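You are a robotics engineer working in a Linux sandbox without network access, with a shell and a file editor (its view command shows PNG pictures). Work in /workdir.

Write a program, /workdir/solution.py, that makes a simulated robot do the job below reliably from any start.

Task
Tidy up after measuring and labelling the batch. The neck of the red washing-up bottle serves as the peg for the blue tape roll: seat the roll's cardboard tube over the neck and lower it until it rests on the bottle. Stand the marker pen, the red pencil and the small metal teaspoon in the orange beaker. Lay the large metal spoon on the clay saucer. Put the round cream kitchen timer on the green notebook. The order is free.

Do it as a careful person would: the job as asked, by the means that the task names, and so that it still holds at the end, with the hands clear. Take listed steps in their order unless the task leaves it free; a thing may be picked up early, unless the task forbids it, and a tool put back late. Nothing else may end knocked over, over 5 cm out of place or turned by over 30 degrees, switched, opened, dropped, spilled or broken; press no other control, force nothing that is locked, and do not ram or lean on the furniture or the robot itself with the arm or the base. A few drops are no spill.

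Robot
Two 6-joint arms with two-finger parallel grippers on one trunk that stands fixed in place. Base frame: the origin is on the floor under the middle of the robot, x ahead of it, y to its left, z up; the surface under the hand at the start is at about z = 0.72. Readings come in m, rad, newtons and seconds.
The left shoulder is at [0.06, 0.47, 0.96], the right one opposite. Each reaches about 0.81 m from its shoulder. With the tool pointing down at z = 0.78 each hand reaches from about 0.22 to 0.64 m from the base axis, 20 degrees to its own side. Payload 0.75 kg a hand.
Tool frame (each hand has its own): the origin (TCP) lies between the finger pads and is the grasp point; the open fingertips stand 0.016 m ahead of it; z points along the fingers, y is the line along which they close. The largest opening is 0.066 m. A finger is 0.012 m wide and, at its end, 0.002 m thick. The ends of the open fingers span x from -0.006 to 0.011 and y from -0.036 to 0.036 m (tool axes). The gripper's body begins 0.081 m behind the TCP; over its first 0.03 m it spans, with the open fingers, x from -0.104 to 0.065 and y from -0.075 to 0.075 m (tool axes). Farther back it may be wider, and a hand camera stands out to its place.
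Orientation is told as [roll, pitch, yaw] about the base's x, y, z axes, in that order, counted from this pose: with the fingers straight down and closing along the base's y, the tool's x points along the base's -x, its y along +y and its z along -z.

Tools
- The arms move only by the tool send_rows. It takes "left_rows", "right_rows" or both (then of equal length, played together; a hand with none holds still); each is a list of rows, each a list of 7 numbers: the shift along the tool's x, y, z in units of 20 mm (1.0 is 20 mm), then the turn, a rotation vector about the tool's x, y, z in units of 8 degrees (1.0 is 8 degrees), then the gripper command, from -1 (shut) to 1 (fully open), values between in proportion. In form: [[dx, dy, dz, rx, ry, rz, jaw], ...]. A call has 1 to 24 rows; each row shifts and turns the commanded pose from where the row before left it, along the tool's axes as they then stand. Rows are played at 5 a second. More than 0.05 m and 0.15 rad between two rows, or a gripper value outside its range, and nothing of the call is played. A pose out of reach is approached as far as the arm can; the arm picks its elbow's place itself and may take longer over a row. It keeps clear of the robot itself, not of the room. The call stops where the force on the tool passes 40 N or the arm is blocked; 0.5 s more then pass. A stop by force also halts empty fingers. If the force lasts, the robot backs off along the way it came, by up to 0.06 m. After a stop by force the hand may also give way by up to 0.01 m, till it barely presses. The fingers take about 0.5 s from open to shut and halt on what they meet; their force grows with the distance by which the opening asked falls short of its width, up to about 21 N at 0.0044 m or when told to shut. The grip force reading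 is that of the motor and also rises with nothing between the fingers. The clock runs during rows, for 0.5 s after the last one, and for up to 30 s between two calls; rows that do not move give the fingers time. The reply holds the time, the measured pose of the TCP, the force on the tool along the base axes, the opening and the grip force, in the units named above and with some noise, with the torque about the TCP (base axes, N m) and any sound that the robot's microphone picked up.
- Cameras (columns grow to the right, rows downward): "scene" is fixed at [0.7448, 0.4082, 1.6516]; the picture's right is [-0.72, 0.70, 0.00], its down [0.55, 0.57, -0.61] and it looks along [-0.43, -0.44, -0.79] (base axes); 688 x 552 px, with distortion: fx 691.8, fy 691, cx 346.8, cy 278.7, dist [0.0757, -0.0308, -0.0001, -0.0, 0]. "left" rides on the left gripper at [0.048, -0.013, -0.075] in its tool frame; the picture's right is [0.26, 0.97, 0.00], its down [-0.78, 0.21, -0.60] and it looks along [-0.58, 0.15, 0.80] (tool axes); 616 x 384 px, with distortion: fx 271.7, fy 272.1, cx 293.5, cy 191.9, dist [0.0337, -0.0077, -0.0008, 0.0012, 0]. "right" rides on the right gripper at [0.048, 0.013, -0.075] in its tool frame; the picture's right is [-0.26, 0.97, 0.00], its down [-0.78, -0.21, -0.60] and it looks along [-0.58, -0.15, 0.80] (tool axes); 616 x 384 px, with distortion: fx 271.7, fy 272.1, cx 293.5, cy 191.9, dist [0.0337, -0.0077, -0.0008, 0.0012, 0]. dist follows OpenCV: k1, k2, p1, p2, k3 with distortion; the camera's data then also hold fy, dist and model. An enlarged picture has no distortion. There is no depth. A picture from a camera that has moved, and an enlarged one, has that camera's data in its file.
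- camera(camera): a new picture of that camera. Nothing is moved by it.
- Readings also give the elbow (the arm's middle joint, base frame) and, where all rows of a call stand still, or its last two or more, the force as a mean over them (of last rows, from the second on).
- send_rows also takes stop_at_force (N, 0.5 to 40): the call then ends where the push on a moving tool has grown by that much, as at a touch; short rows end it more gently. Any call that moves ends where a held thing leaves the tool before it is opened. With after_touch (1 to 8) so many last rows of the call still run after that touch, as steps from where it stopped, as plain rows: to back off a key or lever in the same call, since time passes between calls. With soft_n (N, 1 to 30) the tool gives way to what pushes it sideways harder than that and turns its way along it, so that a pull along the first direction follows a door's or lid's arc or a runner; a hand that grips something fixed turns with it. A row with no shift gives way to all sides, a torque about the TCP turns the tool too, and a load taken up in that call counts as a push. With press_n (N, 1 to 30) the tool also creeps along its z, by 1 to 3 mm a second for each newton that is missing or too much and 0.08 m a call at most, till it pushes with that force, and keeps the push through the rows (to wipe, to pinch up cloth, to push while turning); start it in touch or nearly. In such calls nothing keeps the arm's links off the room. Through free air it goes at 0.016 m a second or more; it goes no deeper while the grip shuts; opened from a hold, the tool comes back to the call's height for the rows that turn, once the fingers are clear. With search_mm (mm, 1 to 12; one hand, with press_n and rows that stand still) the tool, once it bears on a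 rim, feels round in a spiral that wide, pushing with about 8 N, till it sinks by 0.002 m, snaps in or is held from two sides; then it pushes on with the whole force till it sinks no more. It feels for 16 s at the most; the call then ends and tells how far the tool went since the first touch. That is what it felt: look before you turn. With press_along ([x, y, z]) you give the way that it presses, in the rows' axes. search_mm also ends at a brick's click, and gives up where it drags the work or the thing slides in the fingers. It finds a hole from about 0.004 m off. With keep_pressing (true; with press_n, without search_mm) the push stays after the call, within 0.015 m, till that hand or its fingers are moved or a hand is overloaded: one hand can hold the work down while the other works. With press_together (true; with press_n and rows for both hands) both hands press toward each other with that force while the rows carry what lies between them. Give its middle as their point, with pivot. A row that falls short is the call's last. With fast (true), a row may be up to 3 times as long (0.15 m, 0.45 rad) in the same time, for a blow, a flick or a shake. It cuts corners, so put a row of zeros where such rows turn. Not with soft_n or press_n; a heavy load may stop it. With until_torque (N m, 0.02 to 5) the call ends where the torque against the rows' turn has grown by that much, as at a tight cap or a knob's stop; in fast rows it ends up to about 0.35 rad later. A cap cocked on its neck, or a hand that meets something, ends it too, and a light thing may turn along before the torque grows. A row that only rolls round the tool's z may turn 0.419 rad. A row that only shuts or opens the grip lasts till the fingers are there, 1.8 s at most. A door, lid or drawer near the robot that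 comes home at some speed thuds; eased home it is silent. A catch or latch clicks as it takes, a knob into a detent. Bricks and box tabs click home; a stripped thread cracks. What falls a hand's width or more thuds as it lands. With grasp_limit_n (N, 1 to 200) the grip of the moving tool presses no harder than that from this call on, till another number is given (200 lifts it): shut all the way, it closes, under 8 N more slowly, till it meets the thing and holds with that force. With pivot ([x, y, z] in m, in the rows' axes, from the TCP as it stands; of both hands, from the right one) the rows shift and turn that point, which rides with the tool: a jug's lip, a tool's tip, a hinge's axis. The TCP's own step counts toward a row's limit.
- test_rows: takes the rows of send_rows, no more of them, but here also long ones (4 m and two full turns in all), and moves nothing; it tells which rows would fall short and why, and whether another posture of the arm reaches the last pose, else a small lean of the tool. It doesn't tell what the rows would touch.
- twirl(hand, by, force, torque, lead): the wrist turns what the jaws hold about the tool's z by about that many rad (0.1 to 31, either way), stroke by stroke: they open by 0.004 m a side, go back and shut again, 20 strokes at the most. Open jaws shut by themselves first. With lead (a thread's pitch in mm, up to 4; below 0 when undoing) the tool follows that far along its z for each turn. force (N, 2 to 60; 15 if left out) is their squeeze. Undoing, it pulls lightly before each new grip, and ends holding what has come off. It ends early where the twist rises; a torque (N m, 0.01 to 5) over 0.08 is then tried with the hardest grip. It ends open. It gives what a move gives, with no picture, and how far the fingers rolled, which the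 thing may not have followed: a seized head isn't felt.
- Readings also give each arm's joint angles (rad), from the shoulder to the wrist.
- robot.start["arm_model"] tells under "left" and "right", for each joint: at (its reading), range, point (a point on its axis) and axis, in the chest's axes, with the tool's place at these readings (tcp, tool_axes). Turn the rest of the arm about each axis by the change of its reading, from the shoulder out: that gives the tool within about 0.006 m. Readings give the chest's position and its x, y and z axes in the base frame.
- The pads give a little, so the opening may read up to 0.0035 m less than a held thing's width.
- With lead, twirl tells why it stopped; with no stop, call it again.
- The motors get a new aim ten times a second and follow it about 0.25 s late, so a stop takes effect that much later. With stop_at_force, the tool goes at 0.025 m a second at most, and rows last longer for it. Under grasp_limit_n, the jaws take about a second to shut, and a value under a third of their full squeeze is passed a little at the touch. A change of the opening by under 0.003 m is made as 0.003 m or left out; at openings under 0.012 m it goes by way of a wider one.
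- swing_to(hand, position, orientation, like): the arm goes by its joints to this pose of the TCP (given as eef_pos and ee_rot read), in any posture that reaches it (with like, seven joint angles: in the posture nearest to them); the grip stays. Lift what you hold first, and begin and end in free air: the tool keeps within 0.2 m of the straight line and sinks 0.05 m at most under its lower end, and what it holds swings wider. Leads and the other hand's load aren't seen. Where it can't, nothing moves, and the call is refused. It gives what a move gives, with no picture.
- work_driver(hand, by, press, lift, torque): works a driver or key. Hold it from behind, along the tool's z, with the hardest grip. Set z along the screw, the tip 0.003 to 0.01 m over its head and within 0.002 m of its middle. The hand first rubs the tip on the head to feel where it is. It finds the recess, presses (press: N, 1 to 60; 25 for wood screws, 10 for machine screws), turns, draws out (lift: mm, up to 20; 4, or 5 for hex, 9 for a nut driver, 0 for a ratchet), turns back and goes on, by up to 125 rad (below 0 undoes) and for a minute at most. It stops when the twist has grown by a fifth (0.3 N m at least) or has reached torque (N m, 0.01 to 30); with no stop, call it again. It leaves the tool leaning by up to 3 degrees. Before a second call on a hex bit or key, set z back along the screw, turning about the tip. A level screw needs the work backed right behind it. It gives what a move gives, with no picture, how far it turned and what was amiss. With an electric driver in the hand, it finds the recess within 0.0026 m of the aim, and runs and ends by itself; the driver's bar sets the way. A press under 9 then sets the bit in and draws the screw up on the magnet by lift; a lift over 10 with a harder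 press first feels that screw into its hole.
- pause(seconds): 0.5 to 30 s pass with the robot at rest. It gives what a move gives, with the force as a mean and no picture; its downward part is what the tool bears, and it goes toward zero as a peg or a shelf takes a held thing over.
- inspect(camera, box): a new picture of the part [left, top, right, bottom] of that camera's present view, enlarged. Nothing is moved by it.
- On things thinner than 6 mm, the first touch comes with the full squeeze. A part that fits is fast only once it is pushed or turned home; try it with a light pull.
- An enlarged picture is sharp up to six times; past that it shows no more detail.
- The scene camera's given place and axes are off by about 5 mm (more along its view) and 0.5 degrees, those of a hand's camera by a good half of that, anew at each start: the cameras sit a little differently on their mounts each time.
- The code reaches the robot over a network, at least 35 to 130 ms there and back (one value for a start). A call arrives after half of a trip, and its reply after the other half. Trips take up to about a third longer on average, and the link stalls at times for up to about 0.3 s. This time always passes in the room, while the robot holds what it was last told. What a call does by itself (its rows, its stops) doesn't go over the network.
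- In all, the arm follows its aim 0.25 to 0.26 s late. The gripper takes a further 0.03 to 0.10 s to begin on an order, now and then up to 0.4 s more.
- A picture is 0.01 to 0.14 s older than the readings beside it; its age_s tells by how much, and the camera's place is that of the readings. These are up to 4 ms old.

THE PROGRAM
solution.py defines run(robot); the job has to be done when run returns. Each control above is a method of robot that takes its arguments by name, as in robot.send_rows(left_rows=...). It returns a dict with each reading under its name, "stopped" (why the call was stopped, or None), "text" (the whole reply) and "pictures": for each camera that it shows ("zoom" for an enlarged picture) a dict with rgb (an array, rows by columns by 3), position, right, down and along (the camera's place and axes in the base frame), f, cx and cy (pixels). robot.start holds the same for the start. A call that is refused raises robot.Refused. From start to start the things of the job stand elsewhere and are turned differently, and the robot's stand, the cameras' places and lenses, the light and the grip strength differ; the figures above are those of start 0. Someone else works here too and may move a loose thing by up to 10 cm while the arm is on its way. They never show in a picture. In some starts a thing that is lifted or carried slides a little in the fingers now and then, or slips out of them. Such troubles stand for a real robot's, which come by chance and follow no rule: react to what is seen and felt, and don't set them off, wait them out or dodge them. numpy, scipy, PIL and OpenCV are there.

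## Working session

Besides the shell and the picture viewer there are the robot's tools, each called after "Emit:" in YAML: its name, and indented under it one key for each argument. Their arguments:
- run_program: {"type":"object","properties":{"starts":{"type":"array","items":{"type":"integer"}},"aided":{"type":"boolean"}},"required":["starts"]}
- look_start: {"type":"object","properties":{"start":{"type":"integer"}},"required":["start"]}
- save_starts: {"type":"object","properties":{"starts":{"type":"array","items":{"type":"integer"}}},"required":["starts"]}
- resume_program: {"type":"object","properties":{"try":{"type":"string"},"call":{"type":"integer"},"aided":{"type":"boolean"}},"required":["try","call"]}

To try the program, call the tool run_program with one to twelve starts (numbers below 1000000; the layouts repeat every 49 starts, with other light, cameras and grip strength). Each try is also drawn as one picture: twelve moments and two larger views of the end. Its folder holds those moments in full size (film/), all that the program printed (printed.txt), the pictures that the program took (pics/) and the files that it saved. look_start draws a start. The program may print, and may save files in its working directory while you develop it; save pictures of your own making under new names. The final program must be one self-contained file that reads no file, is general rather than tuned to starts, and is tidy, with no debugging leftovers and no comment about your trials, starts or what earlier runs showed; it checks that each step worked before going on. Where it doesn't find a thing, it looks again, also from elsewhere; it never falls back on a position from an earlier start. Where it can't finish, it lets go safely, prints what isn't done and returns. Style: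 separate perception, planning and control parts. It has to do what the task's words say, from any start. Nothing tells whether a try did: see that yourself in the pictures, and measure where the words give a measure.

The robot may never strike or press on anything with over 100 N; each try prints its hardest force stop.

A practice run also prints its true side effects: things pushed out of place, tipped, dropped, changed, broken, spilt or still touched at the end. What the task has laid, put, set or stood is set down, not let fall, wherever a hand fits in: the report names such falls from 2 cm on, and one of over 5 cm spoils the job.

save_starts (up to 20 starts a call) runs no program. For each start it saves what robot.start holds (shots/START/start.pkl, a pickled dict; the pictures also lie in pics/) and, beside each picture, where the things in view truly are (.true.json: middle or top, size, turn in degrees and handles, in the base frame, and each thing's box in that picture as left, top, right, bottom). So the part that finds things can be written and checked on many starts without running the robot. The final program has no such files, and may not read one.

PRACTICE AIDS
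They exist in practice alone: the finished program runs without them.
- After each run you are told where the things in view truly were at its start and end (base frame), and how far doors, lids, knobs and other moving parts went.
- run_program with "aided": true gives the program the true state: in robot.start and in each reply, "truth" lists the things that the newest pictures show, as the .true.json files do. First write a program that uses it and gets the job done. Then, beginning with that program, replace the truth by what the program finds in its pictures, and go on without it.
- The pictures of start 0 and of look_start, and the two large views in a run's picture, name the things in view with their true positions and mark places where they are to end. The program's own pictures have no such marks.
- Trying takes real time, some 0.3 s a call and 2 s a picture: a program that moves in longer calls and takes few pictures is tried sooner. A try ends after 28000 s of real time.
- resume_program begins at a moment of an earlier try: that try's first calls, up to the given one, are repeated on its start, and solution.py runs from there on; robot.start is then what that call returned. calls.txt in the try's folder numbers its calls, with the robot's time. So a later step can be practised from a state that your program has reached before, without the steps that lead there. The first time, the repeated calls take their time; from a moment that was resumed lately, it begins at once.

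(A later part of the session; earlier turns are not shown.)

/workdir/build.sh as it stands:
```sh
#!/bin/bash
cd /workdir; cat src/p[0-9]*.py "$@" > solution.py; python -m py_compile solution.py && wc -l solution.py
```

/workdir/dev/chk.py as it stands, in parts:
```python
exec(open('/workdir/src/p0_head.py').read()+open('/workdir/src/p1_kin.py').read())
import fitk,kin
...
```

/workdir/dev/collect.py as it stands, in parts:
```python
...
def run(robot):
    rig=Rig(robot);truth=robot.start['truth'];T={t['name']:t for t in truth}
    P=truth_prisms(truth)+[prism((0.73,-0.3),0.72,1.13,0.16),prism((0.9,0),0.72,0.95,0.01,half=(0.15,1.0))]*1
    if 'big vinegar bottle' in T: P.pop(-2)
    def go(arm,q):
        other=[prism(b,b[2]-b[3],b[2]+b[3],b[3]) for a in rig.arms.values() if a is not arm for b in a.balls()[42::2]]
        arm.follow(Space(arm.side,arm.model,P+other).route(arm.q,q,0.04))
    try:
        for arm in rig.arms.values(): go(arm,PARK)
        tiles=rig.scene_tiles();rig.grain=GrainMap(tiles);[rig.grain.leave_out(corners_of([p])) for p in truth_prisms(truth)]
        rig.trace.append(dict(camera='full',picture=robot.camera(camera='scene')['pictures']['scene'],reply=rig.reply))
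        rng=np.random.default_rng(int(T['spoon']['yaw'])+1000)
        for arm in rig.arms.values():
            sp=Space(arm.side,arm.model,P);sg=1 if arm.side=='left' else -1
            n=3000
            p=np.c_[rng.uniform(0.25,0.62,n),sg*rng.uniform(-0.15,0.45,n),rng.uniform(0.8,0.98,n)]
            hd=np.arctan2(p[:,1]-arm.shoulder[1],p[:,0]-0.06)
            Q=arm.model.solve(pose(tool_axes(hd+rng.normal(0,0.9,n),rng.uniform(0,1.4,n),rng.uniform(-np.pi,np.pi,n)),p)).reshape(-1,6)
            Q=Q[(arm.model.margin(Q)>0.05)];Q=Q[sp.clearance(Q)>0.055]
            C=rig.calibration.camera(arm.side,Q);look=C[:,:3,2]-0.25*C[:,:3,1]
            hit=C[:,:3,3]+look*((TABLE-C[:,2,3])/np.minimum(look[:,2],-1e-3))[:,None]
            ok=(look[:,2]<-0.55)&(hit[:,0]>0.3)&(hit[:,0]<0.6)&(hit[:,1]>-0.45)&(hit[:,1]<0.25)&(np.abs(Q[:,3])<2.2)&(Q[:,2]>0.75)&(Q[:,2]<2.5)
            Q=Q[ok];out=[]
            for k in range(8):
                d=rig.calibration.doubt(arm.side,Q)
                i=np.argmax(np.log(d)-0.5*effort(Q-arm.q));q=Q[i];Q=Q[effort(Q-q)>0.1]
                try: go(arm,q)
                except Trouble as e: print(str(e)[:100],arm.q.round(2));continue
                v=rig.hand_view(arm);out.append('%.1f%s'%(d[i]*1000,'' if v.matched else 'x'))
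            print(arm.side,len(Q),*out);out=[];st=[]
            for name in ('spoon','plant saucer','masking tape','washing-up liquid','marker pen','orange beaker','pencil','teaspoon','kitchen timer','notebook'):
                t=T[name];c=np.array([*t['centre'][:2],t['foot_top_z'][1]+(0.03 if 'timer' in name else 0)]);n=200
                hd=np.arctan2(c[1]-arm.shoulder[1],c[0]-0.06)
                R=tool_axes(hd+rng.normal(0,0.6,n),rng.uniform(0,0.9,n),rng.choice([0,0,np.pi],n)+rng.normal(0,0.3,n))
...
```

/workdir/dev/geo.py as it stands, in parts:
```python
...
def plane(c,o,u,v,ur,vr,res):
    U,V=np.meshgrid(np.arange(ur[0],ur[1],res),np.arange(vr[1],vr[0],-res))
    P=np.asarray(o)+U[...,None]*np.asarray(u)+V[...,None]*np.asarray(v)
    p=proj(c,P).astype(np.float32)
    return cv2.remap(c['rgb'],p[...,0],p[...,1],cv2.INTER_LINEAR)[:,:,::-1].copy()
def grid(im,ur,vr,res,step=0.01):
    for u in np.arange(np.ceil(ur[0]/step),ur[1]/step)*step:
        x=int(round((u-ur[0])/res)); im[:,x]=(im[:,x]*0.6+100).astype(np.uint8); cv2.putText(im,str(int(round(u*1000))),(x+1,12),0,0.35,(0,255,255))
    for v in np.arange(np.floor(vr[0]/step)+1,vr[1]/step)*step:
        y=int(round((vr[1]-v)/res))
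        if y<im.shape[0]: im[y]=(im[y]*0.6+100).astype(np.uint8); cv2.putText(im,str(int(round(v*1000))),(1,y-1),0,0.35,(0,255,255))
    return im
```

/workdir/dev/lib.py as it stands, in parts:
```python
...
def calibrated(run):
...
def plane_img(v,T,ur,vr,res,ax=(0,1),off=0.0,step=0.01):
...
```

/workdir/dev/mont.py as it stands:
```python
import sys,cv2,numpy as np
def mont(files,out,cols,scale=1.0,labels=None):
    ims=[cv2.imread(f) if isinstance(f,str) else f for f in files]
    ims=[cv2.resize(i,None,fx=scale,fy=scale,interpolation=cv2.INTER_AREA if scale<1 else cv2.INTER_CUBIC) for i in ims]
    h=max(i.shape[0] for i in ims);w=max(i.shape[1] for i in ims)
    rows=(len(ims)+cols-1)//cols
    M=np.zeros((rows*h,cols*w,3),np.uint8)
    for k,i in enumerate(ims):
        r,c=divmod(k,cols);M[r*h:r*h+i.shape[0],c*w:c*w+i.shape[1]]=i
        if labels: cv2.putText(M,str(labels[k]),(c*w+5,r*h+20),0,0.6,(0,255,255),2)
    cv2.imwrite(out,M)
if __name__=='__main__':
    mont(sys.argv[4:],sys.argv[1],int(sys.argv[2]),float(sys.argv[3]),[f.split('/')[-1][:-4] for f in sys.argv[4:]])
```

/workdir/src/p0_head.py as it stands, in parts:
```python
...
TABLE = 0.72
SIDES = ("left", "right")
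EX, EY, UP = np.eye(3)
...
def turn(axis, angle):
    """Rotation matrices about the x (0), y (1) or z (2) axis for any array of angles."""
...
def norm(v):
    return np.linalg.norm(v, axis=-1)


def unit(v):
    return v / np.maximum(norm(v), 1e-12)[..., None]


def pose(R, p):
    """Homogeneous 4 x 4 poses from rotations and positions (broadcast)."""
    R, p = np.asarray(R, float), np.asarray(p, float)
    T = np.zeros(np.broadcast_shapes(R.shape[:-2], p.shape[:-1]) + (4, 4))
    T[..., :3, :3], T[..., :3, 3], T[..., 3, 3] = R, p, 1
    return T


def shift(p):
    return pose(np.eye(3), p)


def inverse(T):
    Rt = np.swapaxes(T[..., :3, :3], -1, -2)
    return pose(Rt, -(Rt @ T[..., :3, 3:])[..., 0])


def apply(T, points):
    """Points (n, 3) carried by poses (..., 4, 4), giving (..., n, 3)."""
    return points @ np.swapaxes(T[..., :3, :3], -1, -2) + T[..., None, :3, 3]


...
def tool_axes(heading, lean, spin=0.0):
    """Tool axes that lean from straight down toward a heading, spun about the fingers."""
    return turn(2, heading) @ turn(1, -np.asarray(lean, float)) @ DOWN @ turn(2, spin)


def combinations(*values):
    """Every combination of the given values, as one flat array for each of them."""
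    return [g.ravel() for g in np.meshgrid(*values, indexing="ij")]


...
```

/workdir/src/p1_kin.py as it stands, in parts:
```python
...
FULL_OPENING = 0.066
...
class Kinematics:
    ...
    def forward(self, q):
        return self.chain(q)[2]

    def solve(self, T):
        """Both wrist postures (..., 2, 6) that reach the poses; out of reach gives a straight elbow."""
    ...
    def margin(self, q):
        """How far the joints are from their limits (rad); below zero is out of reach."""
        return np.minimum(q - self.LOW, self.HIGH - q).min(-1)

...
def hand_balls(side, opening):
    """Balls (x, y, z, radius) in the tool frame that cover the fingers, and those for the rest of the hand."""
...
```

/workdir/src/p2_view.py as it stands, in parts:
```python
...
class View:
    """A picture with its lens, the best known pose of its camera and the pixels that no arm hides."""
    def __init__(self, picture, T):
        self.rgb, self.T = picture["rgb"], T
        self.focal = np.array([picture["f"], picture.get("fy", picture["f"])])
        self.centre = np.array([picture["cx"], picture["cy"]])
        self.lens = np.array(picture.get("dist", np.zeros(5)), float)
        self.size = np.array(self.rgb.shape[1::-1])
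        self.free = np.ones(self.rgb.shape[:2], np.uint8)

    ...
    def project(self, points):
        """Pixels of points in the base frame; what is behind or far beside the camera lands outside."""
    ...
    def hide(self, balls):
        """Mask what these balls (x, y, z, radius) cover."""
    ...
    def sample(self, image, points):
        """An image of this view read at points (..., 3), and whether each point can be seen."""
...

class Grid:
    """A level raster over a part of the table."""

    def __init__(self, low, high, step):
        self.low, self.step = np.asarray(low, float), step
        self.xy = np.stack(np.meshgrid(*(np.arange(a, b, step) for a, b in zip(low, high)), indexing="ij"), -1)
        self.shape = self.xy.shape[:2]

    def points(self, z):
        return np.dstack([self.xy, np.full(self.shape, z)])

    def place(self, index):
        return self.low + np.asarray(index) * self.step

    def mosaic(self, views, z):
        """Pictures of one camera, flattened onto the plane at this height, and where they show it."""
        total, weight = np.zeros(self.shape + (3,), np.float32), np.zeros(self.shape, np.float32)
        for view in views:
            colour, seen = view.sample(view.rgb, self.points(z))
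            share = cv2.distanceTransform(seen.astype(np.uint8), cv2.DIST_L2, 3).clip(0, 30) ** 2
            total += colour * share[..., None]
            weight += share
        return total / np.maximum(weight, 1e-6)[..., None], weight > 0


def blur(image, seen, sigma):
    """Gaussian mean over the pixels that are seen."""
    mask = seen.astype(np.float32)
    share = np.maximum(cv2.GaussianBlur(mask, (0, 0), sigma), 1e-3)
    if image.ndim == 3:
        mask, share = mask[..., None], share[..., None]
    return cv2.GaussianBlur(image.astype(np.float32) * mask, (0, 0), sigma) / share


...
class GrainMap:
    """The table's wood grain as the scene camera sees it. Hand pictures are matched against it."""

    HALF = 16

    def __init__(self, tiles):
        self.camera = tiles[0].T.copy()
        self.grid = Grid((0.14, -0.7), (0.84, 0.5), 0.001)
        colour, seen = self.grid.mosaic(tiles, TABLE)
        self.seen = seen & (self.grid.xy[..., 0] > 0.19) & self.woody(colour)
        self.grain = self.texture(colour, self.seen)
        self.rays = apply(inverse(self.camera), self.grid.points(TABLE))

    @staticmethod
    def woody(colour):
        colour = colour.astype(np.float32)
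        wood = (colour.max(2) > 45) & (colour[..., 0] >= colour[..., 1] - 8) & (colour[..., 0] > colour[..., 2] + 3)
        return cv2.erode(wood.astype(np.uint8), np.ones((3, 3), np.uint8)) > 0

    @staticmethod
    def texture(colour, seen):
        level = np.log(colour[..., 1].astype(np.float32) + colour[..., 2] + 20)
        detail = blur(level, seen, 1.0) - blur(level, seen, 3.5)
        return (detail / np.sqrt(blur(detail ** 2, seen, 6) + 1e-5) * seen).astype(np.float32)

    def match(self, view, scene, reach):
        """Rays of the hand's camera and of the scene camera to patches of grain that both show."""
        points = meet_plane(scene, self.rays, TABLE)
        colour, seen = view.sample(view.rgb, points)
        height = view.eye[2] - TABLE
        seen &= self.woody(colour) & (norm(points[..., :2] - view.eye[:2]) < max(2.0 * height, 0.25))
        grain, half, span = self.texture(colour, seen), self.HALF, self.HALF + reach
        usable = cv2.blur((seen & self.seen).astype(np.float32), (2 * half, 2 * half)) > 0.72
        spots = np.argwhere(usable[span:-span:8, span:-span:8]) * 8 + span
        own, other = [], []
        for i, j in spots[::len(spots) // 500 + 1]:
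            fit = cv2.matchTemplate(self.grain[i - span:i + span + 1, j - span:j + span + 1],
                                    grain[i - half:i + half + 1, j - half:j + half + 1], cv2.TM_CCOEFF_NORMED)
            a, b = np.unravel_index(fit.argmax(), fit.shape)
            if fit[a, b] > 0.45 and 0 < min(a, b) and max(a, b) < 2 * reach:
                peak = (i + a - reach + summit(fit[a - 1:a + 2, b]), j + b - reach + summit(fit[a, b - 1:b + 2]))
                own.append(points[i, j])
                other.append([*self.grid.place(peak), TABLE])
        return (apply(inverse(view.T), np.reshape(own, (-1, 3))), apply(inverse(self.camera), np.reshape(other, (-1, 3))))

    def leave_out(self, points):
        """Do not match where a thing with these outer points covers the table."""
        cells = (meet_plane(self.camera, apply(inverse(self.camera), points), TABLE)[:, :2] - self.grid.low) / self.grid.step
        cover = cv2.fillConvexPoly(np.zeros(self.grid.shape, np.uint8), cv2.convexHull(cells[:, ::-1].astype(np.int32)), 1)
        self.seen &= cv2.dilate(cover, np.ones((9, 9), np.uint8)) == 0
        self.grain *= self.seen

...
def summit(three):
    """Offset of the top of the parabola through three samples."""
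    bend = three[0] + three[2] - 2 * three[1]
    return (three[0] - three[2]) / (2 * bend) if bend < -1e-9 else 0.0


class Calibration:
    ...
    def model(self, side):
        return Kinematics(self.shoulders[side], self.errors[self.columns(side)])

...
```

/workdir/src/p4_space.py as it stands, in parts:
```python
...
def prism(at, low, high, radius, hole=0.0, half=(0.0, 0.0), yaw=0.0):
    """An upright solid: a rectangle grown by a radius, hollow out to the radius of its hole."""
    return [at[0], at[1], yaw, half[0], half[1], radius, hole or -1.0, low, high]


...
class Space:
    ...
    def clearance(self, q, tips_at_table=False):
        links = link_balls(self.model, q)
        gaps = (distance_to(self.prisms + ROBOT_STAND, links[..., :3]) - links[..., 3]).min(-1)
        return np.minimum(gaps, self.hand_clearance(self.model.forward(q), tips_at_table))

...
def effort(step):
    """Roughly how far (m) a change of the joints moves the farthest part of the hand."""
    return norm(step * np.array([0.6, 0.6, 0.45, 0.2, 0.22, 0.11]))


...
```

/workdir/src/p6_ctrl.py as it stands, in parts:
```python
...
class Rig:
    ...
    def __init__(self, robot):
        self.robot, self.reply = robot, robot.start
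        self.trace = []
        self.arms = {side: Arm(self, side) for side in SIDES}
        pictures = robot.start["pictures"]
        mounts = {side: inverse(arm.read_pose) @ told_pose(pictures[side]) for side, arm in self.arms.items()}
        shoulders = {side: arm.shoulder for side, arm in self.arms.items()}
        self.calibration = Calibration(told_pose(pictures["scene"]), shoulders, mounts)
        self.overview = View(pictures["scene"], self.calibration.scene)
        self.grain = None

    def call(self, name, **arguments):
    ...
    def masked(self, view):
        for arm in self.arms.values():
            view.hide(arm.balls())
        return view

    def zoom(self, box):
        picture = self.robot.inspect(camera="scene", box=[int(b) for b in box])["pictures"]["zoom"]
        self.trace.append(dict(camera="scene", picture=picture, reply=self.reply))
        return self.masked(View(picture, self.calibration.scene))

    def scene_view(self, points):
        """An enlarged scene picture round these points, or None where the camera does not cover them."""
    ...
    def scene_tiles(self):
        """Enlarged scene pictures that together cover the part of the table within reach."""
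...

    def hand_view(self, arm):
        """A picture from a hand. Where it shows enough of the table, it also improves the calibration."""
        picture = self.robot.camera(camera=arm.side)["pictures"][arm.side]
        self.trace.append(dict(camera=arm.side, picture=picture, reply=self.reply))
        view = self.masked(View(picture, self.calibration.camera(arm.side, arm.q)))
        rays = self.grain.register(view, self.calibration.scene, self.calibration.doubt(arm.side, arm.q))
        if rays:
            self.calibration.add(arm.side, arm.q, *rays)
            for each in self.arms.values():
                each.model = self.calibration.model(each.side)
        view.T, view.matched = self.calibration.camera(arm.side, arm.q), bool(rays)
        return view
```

View /workdir/dev/m1.png

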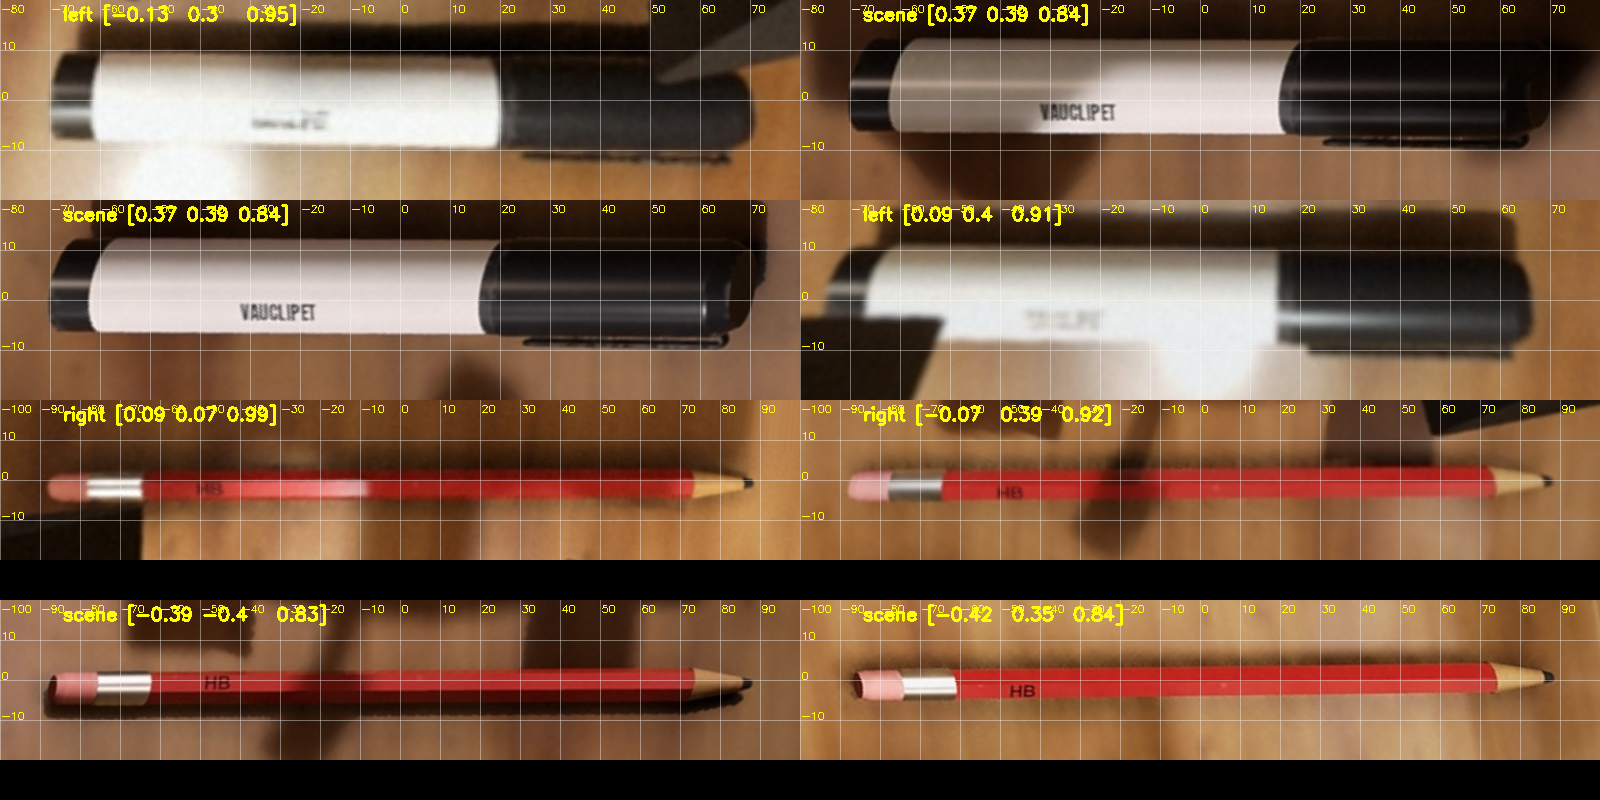

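View /workdir/dev/m.png

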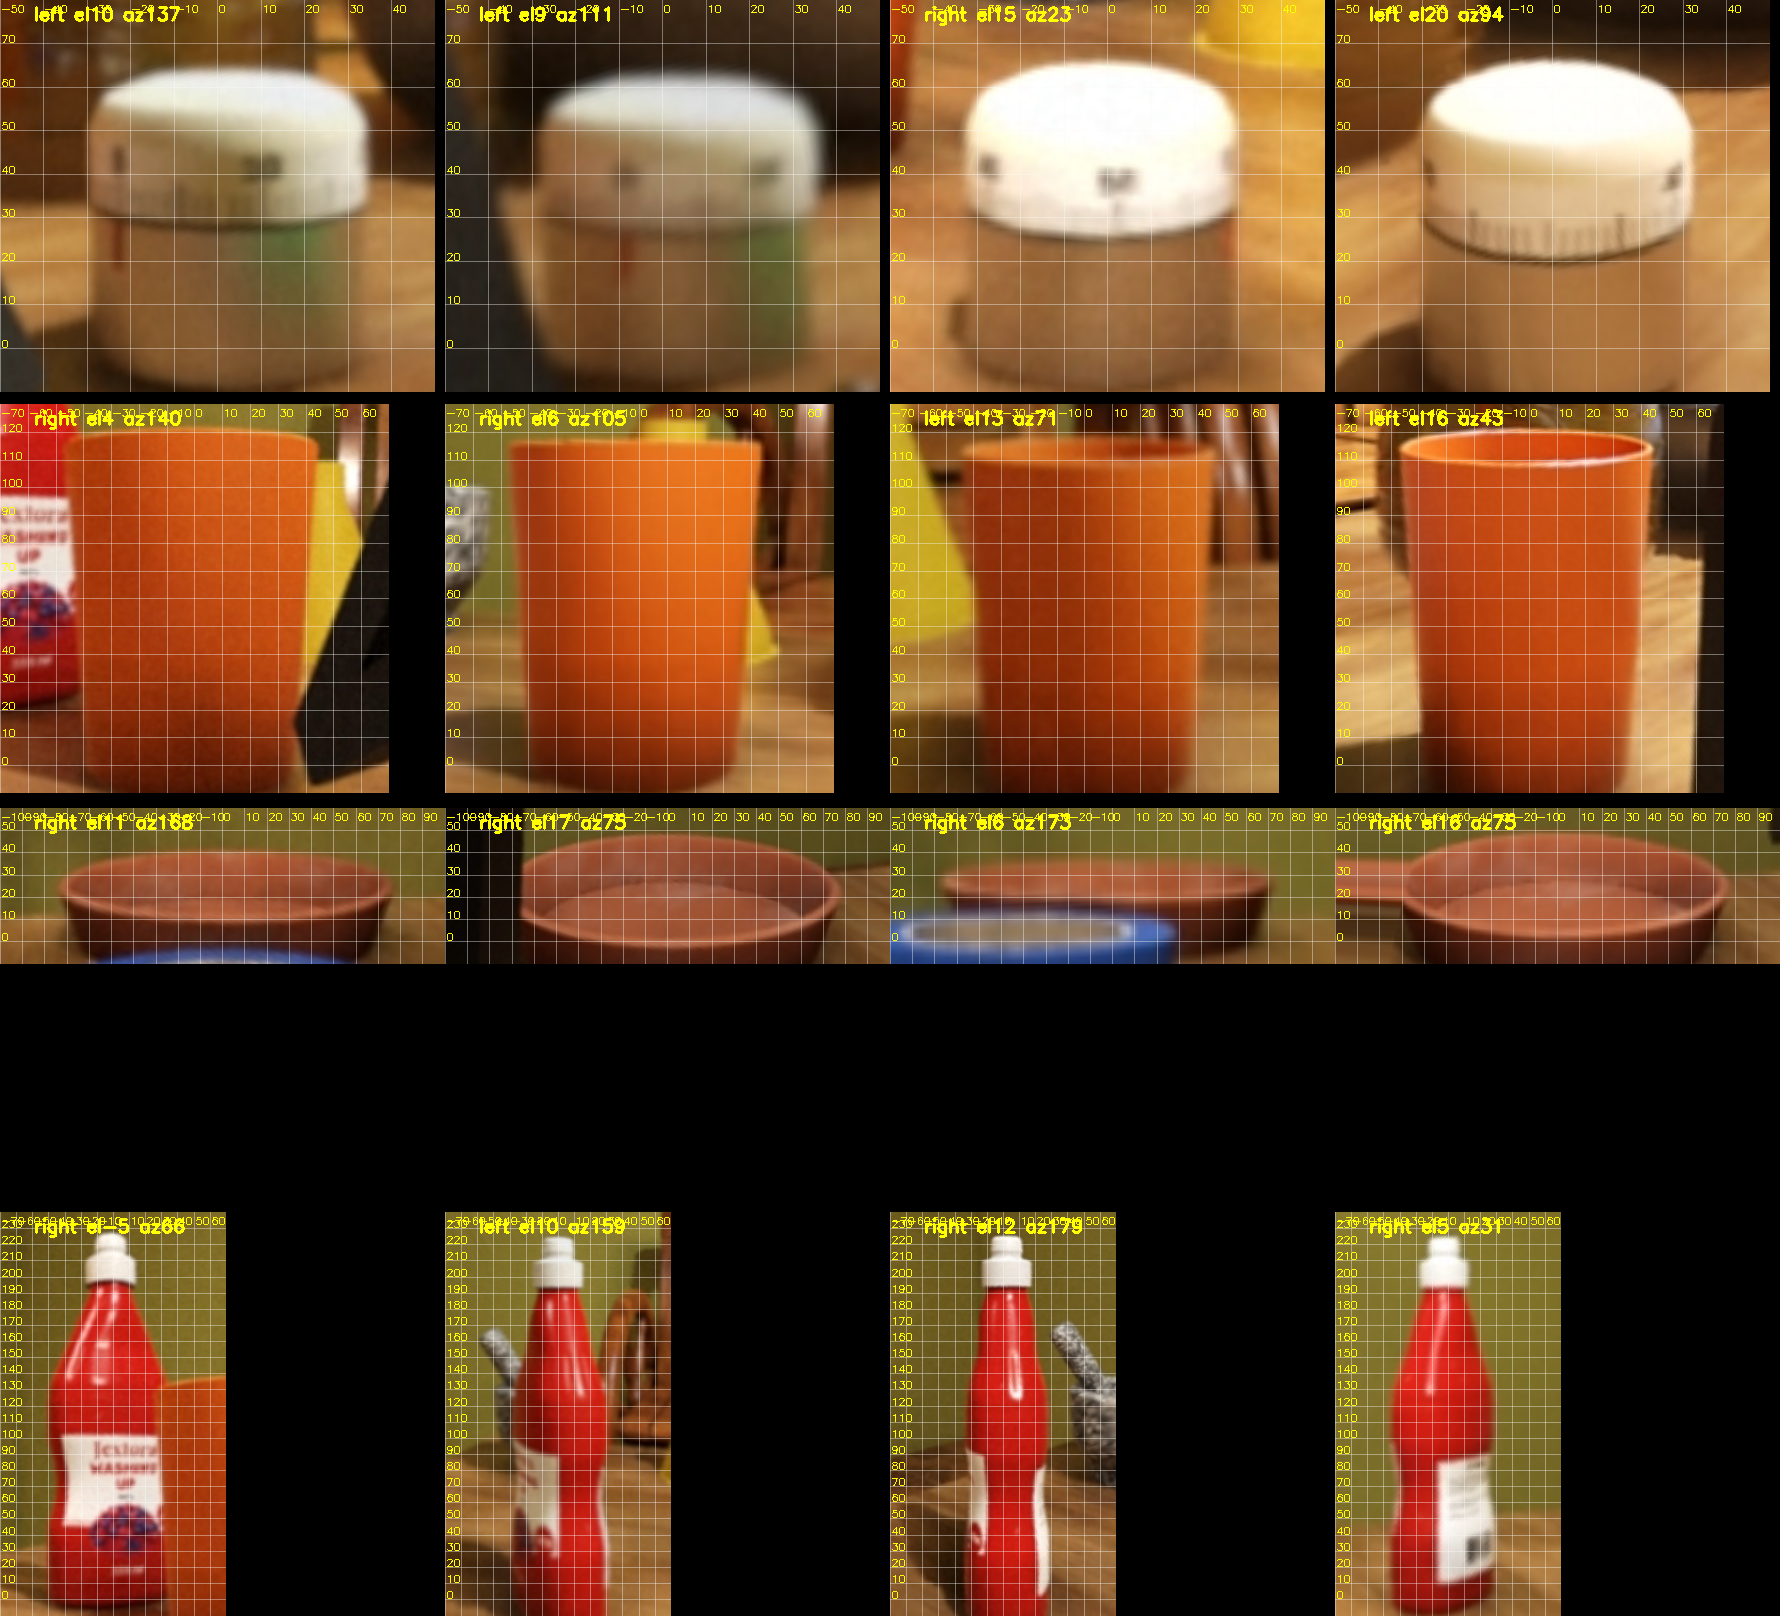

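```bash
cd /workdir/dev; cat > t10.py <<'E'
from lib import *
ims=[];lab=[]
V={'007_start1':(0.731,-0.207),'007_start3':(0.731,-0.307),'007_start4':(0.781,-0.357)}
for run,c in V.items():
    d,rig,views=calibrated(run)
    full=[View(e['picture'],rig.calibration.scene) for e in d['trace'] if e.get('camera')=='full']
    for v in full: v.cam='full'
    for off,W,H in(((0,0),0.14,0.42),((0.0,-0.27),0.22,0.22)):
        top=[]
        for v in views+full:
            T=shift([c[0]+off[0],c[1]+off[1],TABLE]);e=v.eye-T[:3,3];r=norm(e)/v.focal[0];az=np.arctan2(e[1],e[0]);T[:3,:3]=turn(2,az+np.pi/2);e[2]-=H/2
            g=np.array(combinations(np.linspace(-W,W,9)*.7,[0],np.linspace(0,H*0.8,9))).T
            f=v.sample(v.rgb,apply(T,g))[1].mean()
            if f>0.6: top.append((r/f**4,v,T,e,np.degrees(az)))
        for s,v,T,e,a in sorted(top,key=lambda x:x[0])[:2]: ims.append(plane_img(v,T,(-W,W),(-.04,H),0.001,ax=(0,2),step=0.05)[0]);lab.append('   %s el%.0f az%.0f'%(v.cam,np.degrees(np.arcsin(unit(e)[2])),a))
mont(ims,'m.png',4,1,lab)
E
python t10.py
```

```text
(no output)
```

View /workdir/dev/m.png

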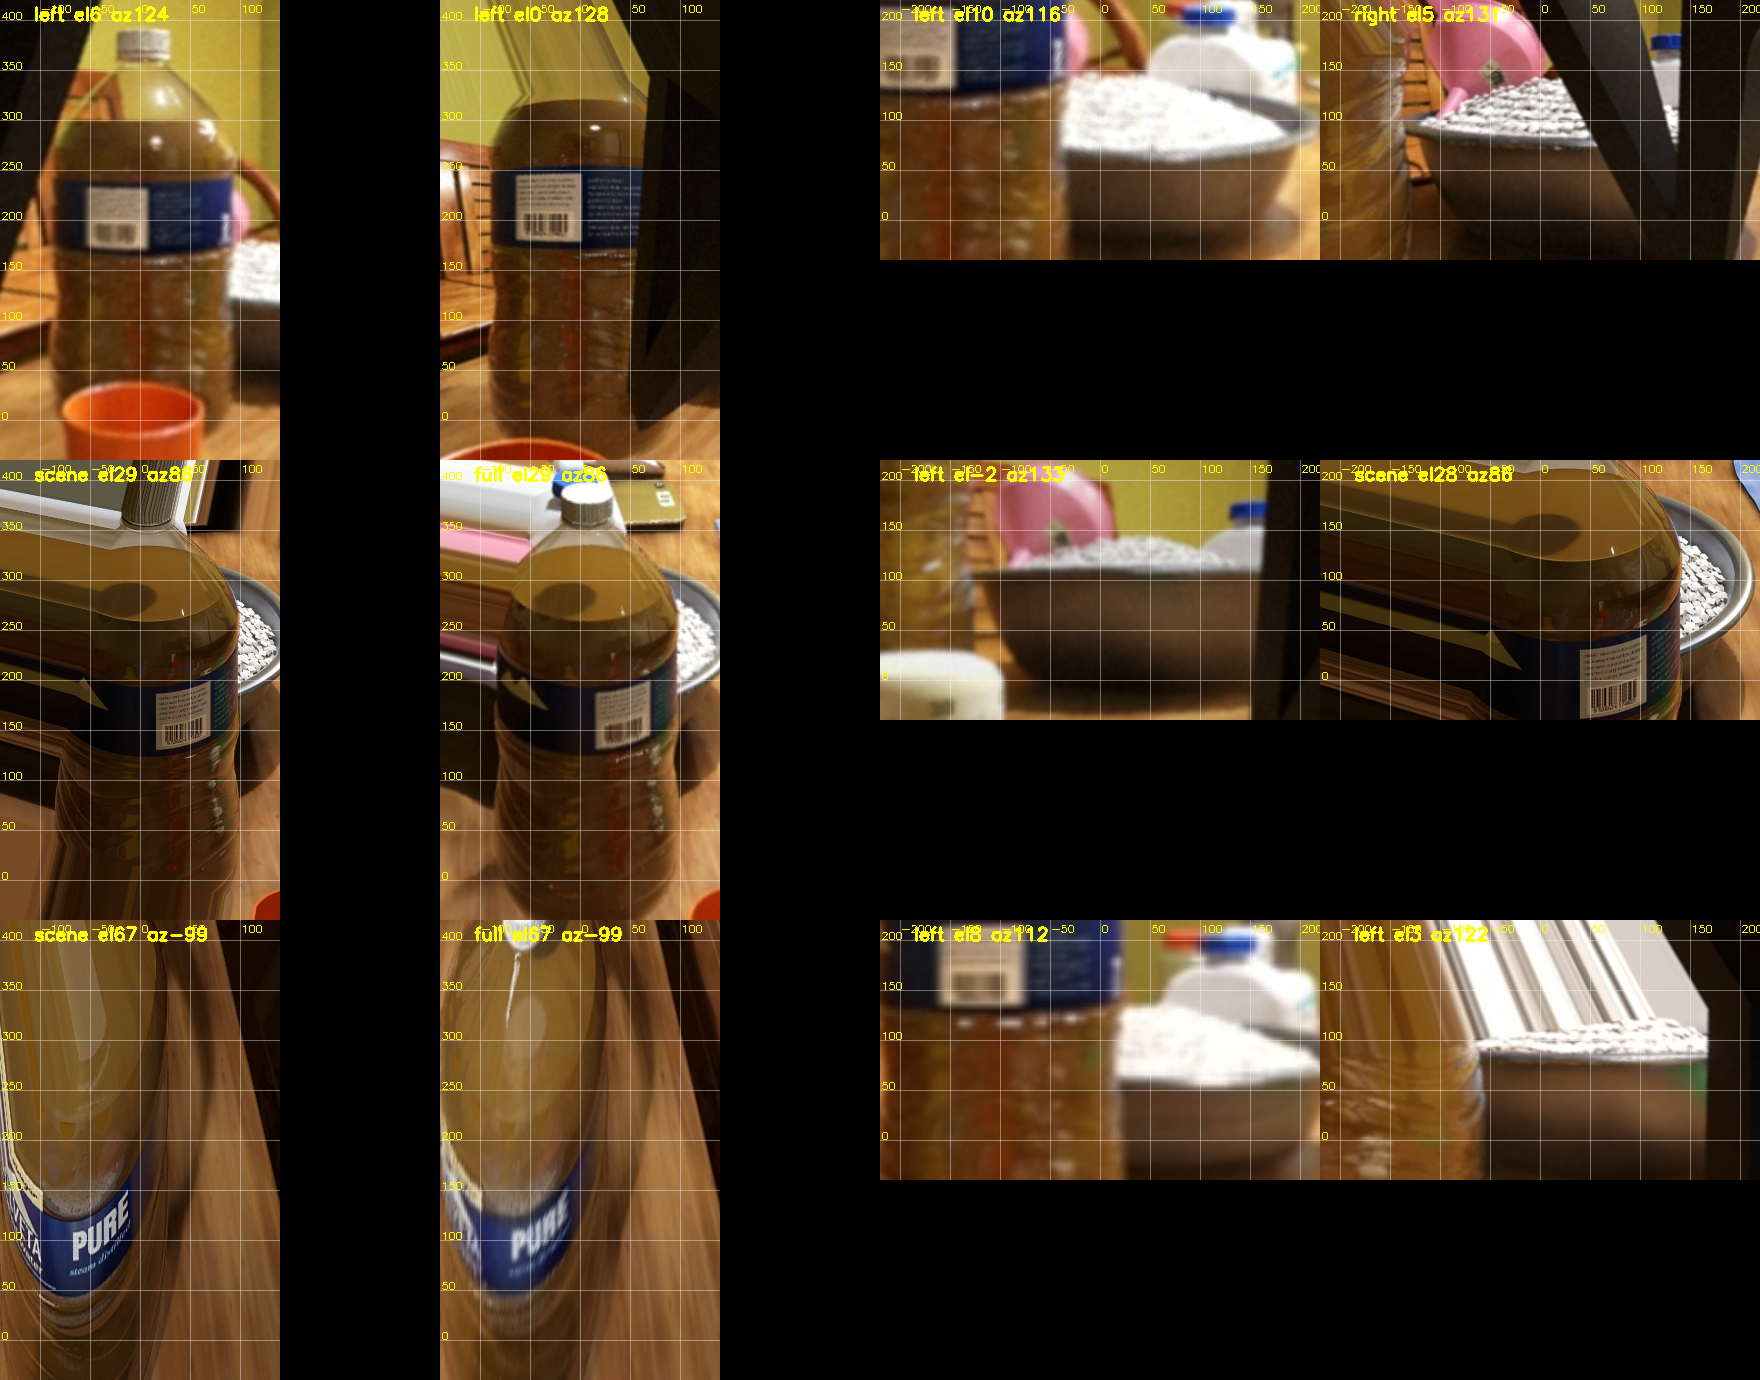

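```bash
cd /workdir; python - <<'E'
p='/workdir/src/p2_view.py';s=open(p).read()
a=s.index('class Grid:');b=s.index('def blur(')
s=s[:a]+'''def stitched(pictures):
    """One picture from equally enlarged parts of the same camera's view."""
    centre = np.max([[p["cx"], p["cy"]] for p in pictures], axis=0)
    offsets = [centre - [p["cx"], p["cy"]] for p in pictures]
    size = np.max([o + p["rgb"].shape[1::-1] for o, p in zip(offsets, pictures)], axis=0).astype(int)
    canvas = np.zeros((size[1], size[0], 3), np.uint8)
    for picture, offset in zip(pictures, offsets):
        cv2.warpAffine(np.maximum(picture["rgb"], 1), np.c_[np.eye(2), offset], tuple(size), canvas,
                       cv2.INTER_LINEAR, cv2.BORDER_TRANSPARENT)
    return dict(pictures[0], rgb=canvas, cx=centre[0], cy=centre[1])


def raster(low, high, step, z=TABLE):
    """Points (rows, columns, 3) on a level plane."""
    x, y = np.meshgrid(*(np.arange(a, b, step) for a, b in zip(low, high)), indexing="ij")
    return np.dstack([x, y, np.full(x.shape, z)])


'''+s[b:]
s=s.replace("self.free = np.ones(self.rgb.shape[:2], np.uint8)","self.free = (self.rgb.any(2) if self.size[0] > 800 else np.ones(self.rgb.shape[:2])).astype(np.uint8)")
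s=s.replace('''    HALF = 16

    def __init__(self, tiles):
        self.camera = tiles[0].T.copy()
        self.grid = Grid((0.14, -0.7), (0.84, 0.5), 0.001)
        colour, seen = self.grid.mosaic(tiles, TABLE)
        self.seen = seen & (self.grid.xy[..., 0] > 0.19) & self.woody(colour)
        self.grain = self.texture(colour, self.seen)
        self.rays = apply(inverse(self.camera), self.grid.points(TABLE))
''','''    HALF, STEP = 16, 0.001

    def __init__(self, view):
        self.camera = view.T
        self.points = raster((0.14, -0.7), (0.84, 0.5), self.STEP)
        colour, seen = view.sample(view.rgb, self.points)
        self.seen = seen & (self.points[..., 0] > 0.19) & self.woody(colour)
        self.grain = self.texture(colour, self.seen)
        self.rays = apply(inverse(self.camera), self.points)
''')
s=s.replace('''                peak = (i + a - reach + summit(fit[a - 1:a + 2, b]), j + b - reach + summit(fit[a, b - 1:b + 2]))
                own.append(points[i, j])
                other.append([*self.grid.place(peak), TABLE])''','''                peak = [a - reach + summit(fit[a - 1:a + 2, b]), b - reach + summit(fit[a, b - 1:b + 2]), 0]
                own.append(points[i, j])
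                other.append(self.points[i, j] + np.multiply(peak, self.STEP))''')
s=s.replace("TABLE)[:, :2] - self.grid.low) / self.grid.step","TABLE) - self.points[0, 0]) / self.STEP").replace("np.zeros(self.grid.shape, np.uint8), cv2.convexHull(cells[:, ::-1]","np.zeros(self.seen.shape, np.uint8), cv2.convexHull(cells[:, [1, 0]]")
s=s.replace("cv2.convexHull(cells[:, [1, 0]].astype(np.int32))","cv2.convexHull(np.ascontiguousarray(cells[:, [1, 0]], np.int32))")
open(p,'w').write(s)

p='/workdir/src/p6_ctrl.py';s=open(p).read()
a=s.index('    def zoom(self, box)');b=s.index('    def hand_view')
s=s[:a]+'''    def scene_view(self, points, enlarged=None):
        """An enlarged scene picture round these points, put together from parts where one is too coarse."""
        pixels, size = self.overview.project(points), self.overview.size
        pixels = np.clip(pixels[pixels[:, 0] > -999], 0, size)
        low, high = pixels.min(0), pixels.max(0)
        part = (size * np.clip(((high - low) / size).max(), 1 / 6, 1 / (enlarged or 1))).astype(int)
        starts = [np.linspace(a, b - s, int(np.ceil((b - a - s) / (s - 4))) + 1) if b - a > s + 1 else [(a + b - s) / 2]
                  for a, b, s in zip(low, high, part)]
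        corners = [np.clip(corner, 0, size - part).astype(int) for corner in product(*starts)]
        counts = [((pixels >= c) & (pixels <= c + part)).all(1).sum() for c in corners]
        pictures = [self.robot.inspect(camera="scene", box=np.r_[c, c + part].tolist())["pictures"]["zoom"]
                    for c, count in zip(corners, counts) if count >= 0.1 * max(counts)]
        picture = stitched(pictures)
        self.trace.append(dict(camera="scene", picture=picture, reply=self.reply))
        return self.masked(View(picture, self.calibration.scene))

'''+s[b:]
s=s.replace('''        self.grain = None
''','''        self.lenses = {side: View(pictures[side], mounts[side]) for side in SIDES}
        for side, lens in self.lenses.items():
            lens.hide(np.vstack(hand_balls(side, FULL_OPENING)))
        self.grain = None
''')
open(p,'w').write(s)

p='/workdir/src/p4_space.py';s=open(p).read()
s+='''

def lookouts(space, lens, targets, count=4000):
    """Postures well clear of everything, and how many of the target points the hand's camera sees from each."""
    chance = np.random.default_rng(0)
    outward = 1 if space.side == "left" else -1
    spots = chance.uniform([0.25, -0.15, 0.82], [0.56, 0.36, 1.02], (count, 3)) * [1, outward, 1]
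    heading = bearing(spots - space.model.shoulder) + chance.normal(0, 0.9, count)
    axes = tool_axes(heading, chance.uniform(0, 1.4, count), chance.uniform(-np.pi, np.pi, count))
    q = space.model.solve(pose(axes, spots)).reshape(-1, 6)
    q = q[(space.model.margin(q) > 0.08) & (np.abs(q[:, 2] - 1.7) < 0.75) & (np.abs(q[:, 3]) < 2.0)]
    q = q[space.clearance(q) > 0.055]
    tool = space.model.forward(q)
    eye = (tool @ lens.T)[:, None, :3, 3]
    near = norm(targets[:, :2] - eye[..., :2]) < 1.8 * (eye[..., 2] - TABLE)
    return q, (lens.sample(lens.free, apply(inverse(tool), targets))[1] & near).sum(1)
'''
open(p,'w').write(s)
p='/workdir/src/p0_head.py';s=open(p).read()
s=s.replace('''def pose(R, p):''','''def bearing(v):
    return np.arctan2(v[..., 1], v[..., 0])


def pose(R, p):''');open(p,'w').write(s)

p='/workdir/dev/collect.py';s=open(p).read()
s=s.replace("    if 'big vinegar bottle' in T: P.pop(-2)\n","    if 'big vinegar bottle' in T: P.pop(-2)\n    P.append(prism((0.74,-0.6),0.72,0.87,0.25))\n")
s=s.replace("tiles=rig.scene_tiles();rig.grain=GrainMap(tiles)","area=raster((0.17,-0.62),(0.78,0.45),0.02).reshape(-1,3);rig.grain=GrainMap(rig.scene_view(np.vstack([area,area[area[:,0]>0.45]+UP*0.22]),3))")
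a=s.index("            n=3000");b=s.index("            for k in range(8)")
s=s[:a]+'''            g=rig.grain;Q,cnt=lookouts(sp,rig.lenses[arm.side],g.points[::25,::25][g.seen[::25,::25]]);print(np.percentile(cnt,[50,70,90]))
            Q=Q[cnt>min(60,np.percentile(cnt,70))];out=[]
'''+s[b:]
s=s.replace("-0.5*effort(Q-arm.q)","-0.25*effort(Q-arm.q)")
open(p,'w').write(s)
E
./build.sh dev/collect.py
```

```text
853 solution.py
```

Emit:
run_program:
  starts: [5,6]
  aided: true

```text
start 5: the program ran to its end; ended at 290 s after 139 calls; force stops 0; side effects: none; picture: runs/008_start5/film.png
truly, at the start (base frame, m): kitchen timer middle [0.511, -0.165, 0.737], turned 36.0 degrees; notebook middle [0.358, -0.365, 0.726], turned -13.0 degrees; spoon middle [0.256, 0.264, 0.729], turned 101.0 degrees; plant saucer middle [0.401, 0.363, 0.734], turned 95.0 degrees; marker pen middle [0.426, 0.024, 0.729], turned -179.0 degrees; orange beaker middle [0.578, -0.016, 0.778], turned -177.0 degrees; pencil middle [0.261, -0.035, 0.724], turned -98.0 degrees; teaspoon middle [0.339, -0.096, 0.727], turned -94.0 degrees; masking tape middle [0.389, 0.153, 0.732], turned -159.0 degrees; washing-up liquid middle [0.666, 0.095, 0.832], turned -50.0 degrees; dial middle [0.511, -0.165, 0.768], turned to 0.0 degrees (shut 0.0, open 355.0)
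truly, at the end (base frame, m): kitchen timer middle [0.511, -0.165, 0.737], turned 36.0 degrees; notebook middle [0.358, -0.365, 0.726], turned -13.0 degrees; spoon middle [0.256, 0.264, 0.729], turned 101.0 degrees; plant saucer middle [0.401, 0.363, 0.734], turned 95.0 degrees; marker pen middle [0.426, 0.024, 0.729], turned -179.0 degrees; orange beaker middle [0.578, -0.016, 0.778], turned -177.0 degrees; pencil middle [0.261, -0.035, 0.724], turned -98.0 degrees; teaspoon middle [0.339, -0.096, 0.727], turned -94.0 degrees; masking tape middle [0.389, 0.153, 0.732], turned -159.0 degrees; washing-up liquid middle [0.666, 0.095, 0.832], turned -50.0 degrees
truly, parts that move: dial turns from 0 (shut) to 355 (open) degrees: 0 at the start, 0 to 0 on the way, 0 at the end
[100. 137. 200.]
left 1890 45.4 15.9 10.4 6.0 4.2 3.8 3.7 3.6
spoon plant  maskin washinX marker orangeX pencil teaspo settle 2/0.5 2/1.1 0/1.0 3/0.5 1/0.5 1/0.8 6/4.0 0/0.7
[101. 138. 193.]
right 1513 44.4 14.0 7.7 4.8 3.4 2.6 2.9 2.5
maskin marker orange pencil teaspo kitche notebo settle 2/0.6 6/0.6 2/1.0 1/0.9 1/1.0 4/1.0 2/1.0

start 6: the program ran to its end; ended at 290 s after 156 calls; force stops 0; side effects: none; picture: runs/008_start6/film.png
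truly, at the start (base frame, m): kitchen timer middle [0.488, -0.305, 0.737], turned -160.0 degrees; notebook middle [0.33, -0.403, 0.726], turned 169.0 degrees; spoon middle [0.236, 0.116, 0.729], turned 87.0 degrees; plant saucer middle [0.374, 0.26, 0.734], turned -174.0 degrees; marker pen middle [0.382, -0.076, 0.729], turned -180.0 degrees; orange beaker middle [0.558, -0.001, 0.778], turned 21.0 degrees; pencil middle [0.315, -0.026, 0.724], turned 180.0 degrees; teaspoon middle [0.316, -0.221, 0.727], turned 171.0 degrees; masking tape middle [0.355, 0.074, 0.732], turned 145.0 degrees; washing-up liquid middle [0.595, 0.147, 0.832], turned -101.0 degrees; dial middle [0.488, -0.305, 0.768], turned to 0.0 degrees (shut 0.0, open 355.0); white bottle cap middle [0.731, -0.307, 1.099], turned -46.0 degrees
truly, at the end (base frame, m): kitchen timer middle [0.488, -0.305, 0.737], turned -160.0 degrees; notebook middle [0.33, -0.403, 0.726], turned 169.0 degrees; spoon middle [0.236, 0.116, 0.729], turned 87.0 degrees; plant saucer middle [0.374, 0.26, 0.734], turned -174.0 degrees; marker pen middle [0.382, -0.076, 0.729], turned -180.0 degrees; orange beaker middle [0.558, -0.001, 0.778], turned 21.0 degrees; pencil middle [0.315, -0.026, 0.724], turned 180.0 degrees; teaspoon middle [0.316, -0.221, 0.727], turned 171.0 degrees; masking tape middle [0.355, 0.074, 0.732], turned 145.0 degrees; washing-up liquid middle [0.595, 0.147, 0.832], turned -101.0 degrees
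truly, parts that move: dial turns from 0 (shut) to 355 (open) degrees: 0 at the start, 0 to 0 on the way, 0 at the end
[ 93. 134. 206.]
left 1570 45.2 15.4 11.2x 10.9 6.9 5.0 4.7 4.3
spoonX plant  maskin washin marker orange pencil teaspo settle 4/1.2 2/1.1 1/0.6 0/1.1 6/1.4 4/1.0 4/1.2 0/1.0
[113. 157. 216.]
right 1530 44.4 15.0x 14.9x 15.3x 14.9x 14.9x 15.1x 14.4x
spoonX maskin marker orange pencil teaspo kitche noteboX settle 4/0.7 4/1.1 3/0.9 6/1.6 1/1.1 0/1.1 2/0.9 2/0.5
```

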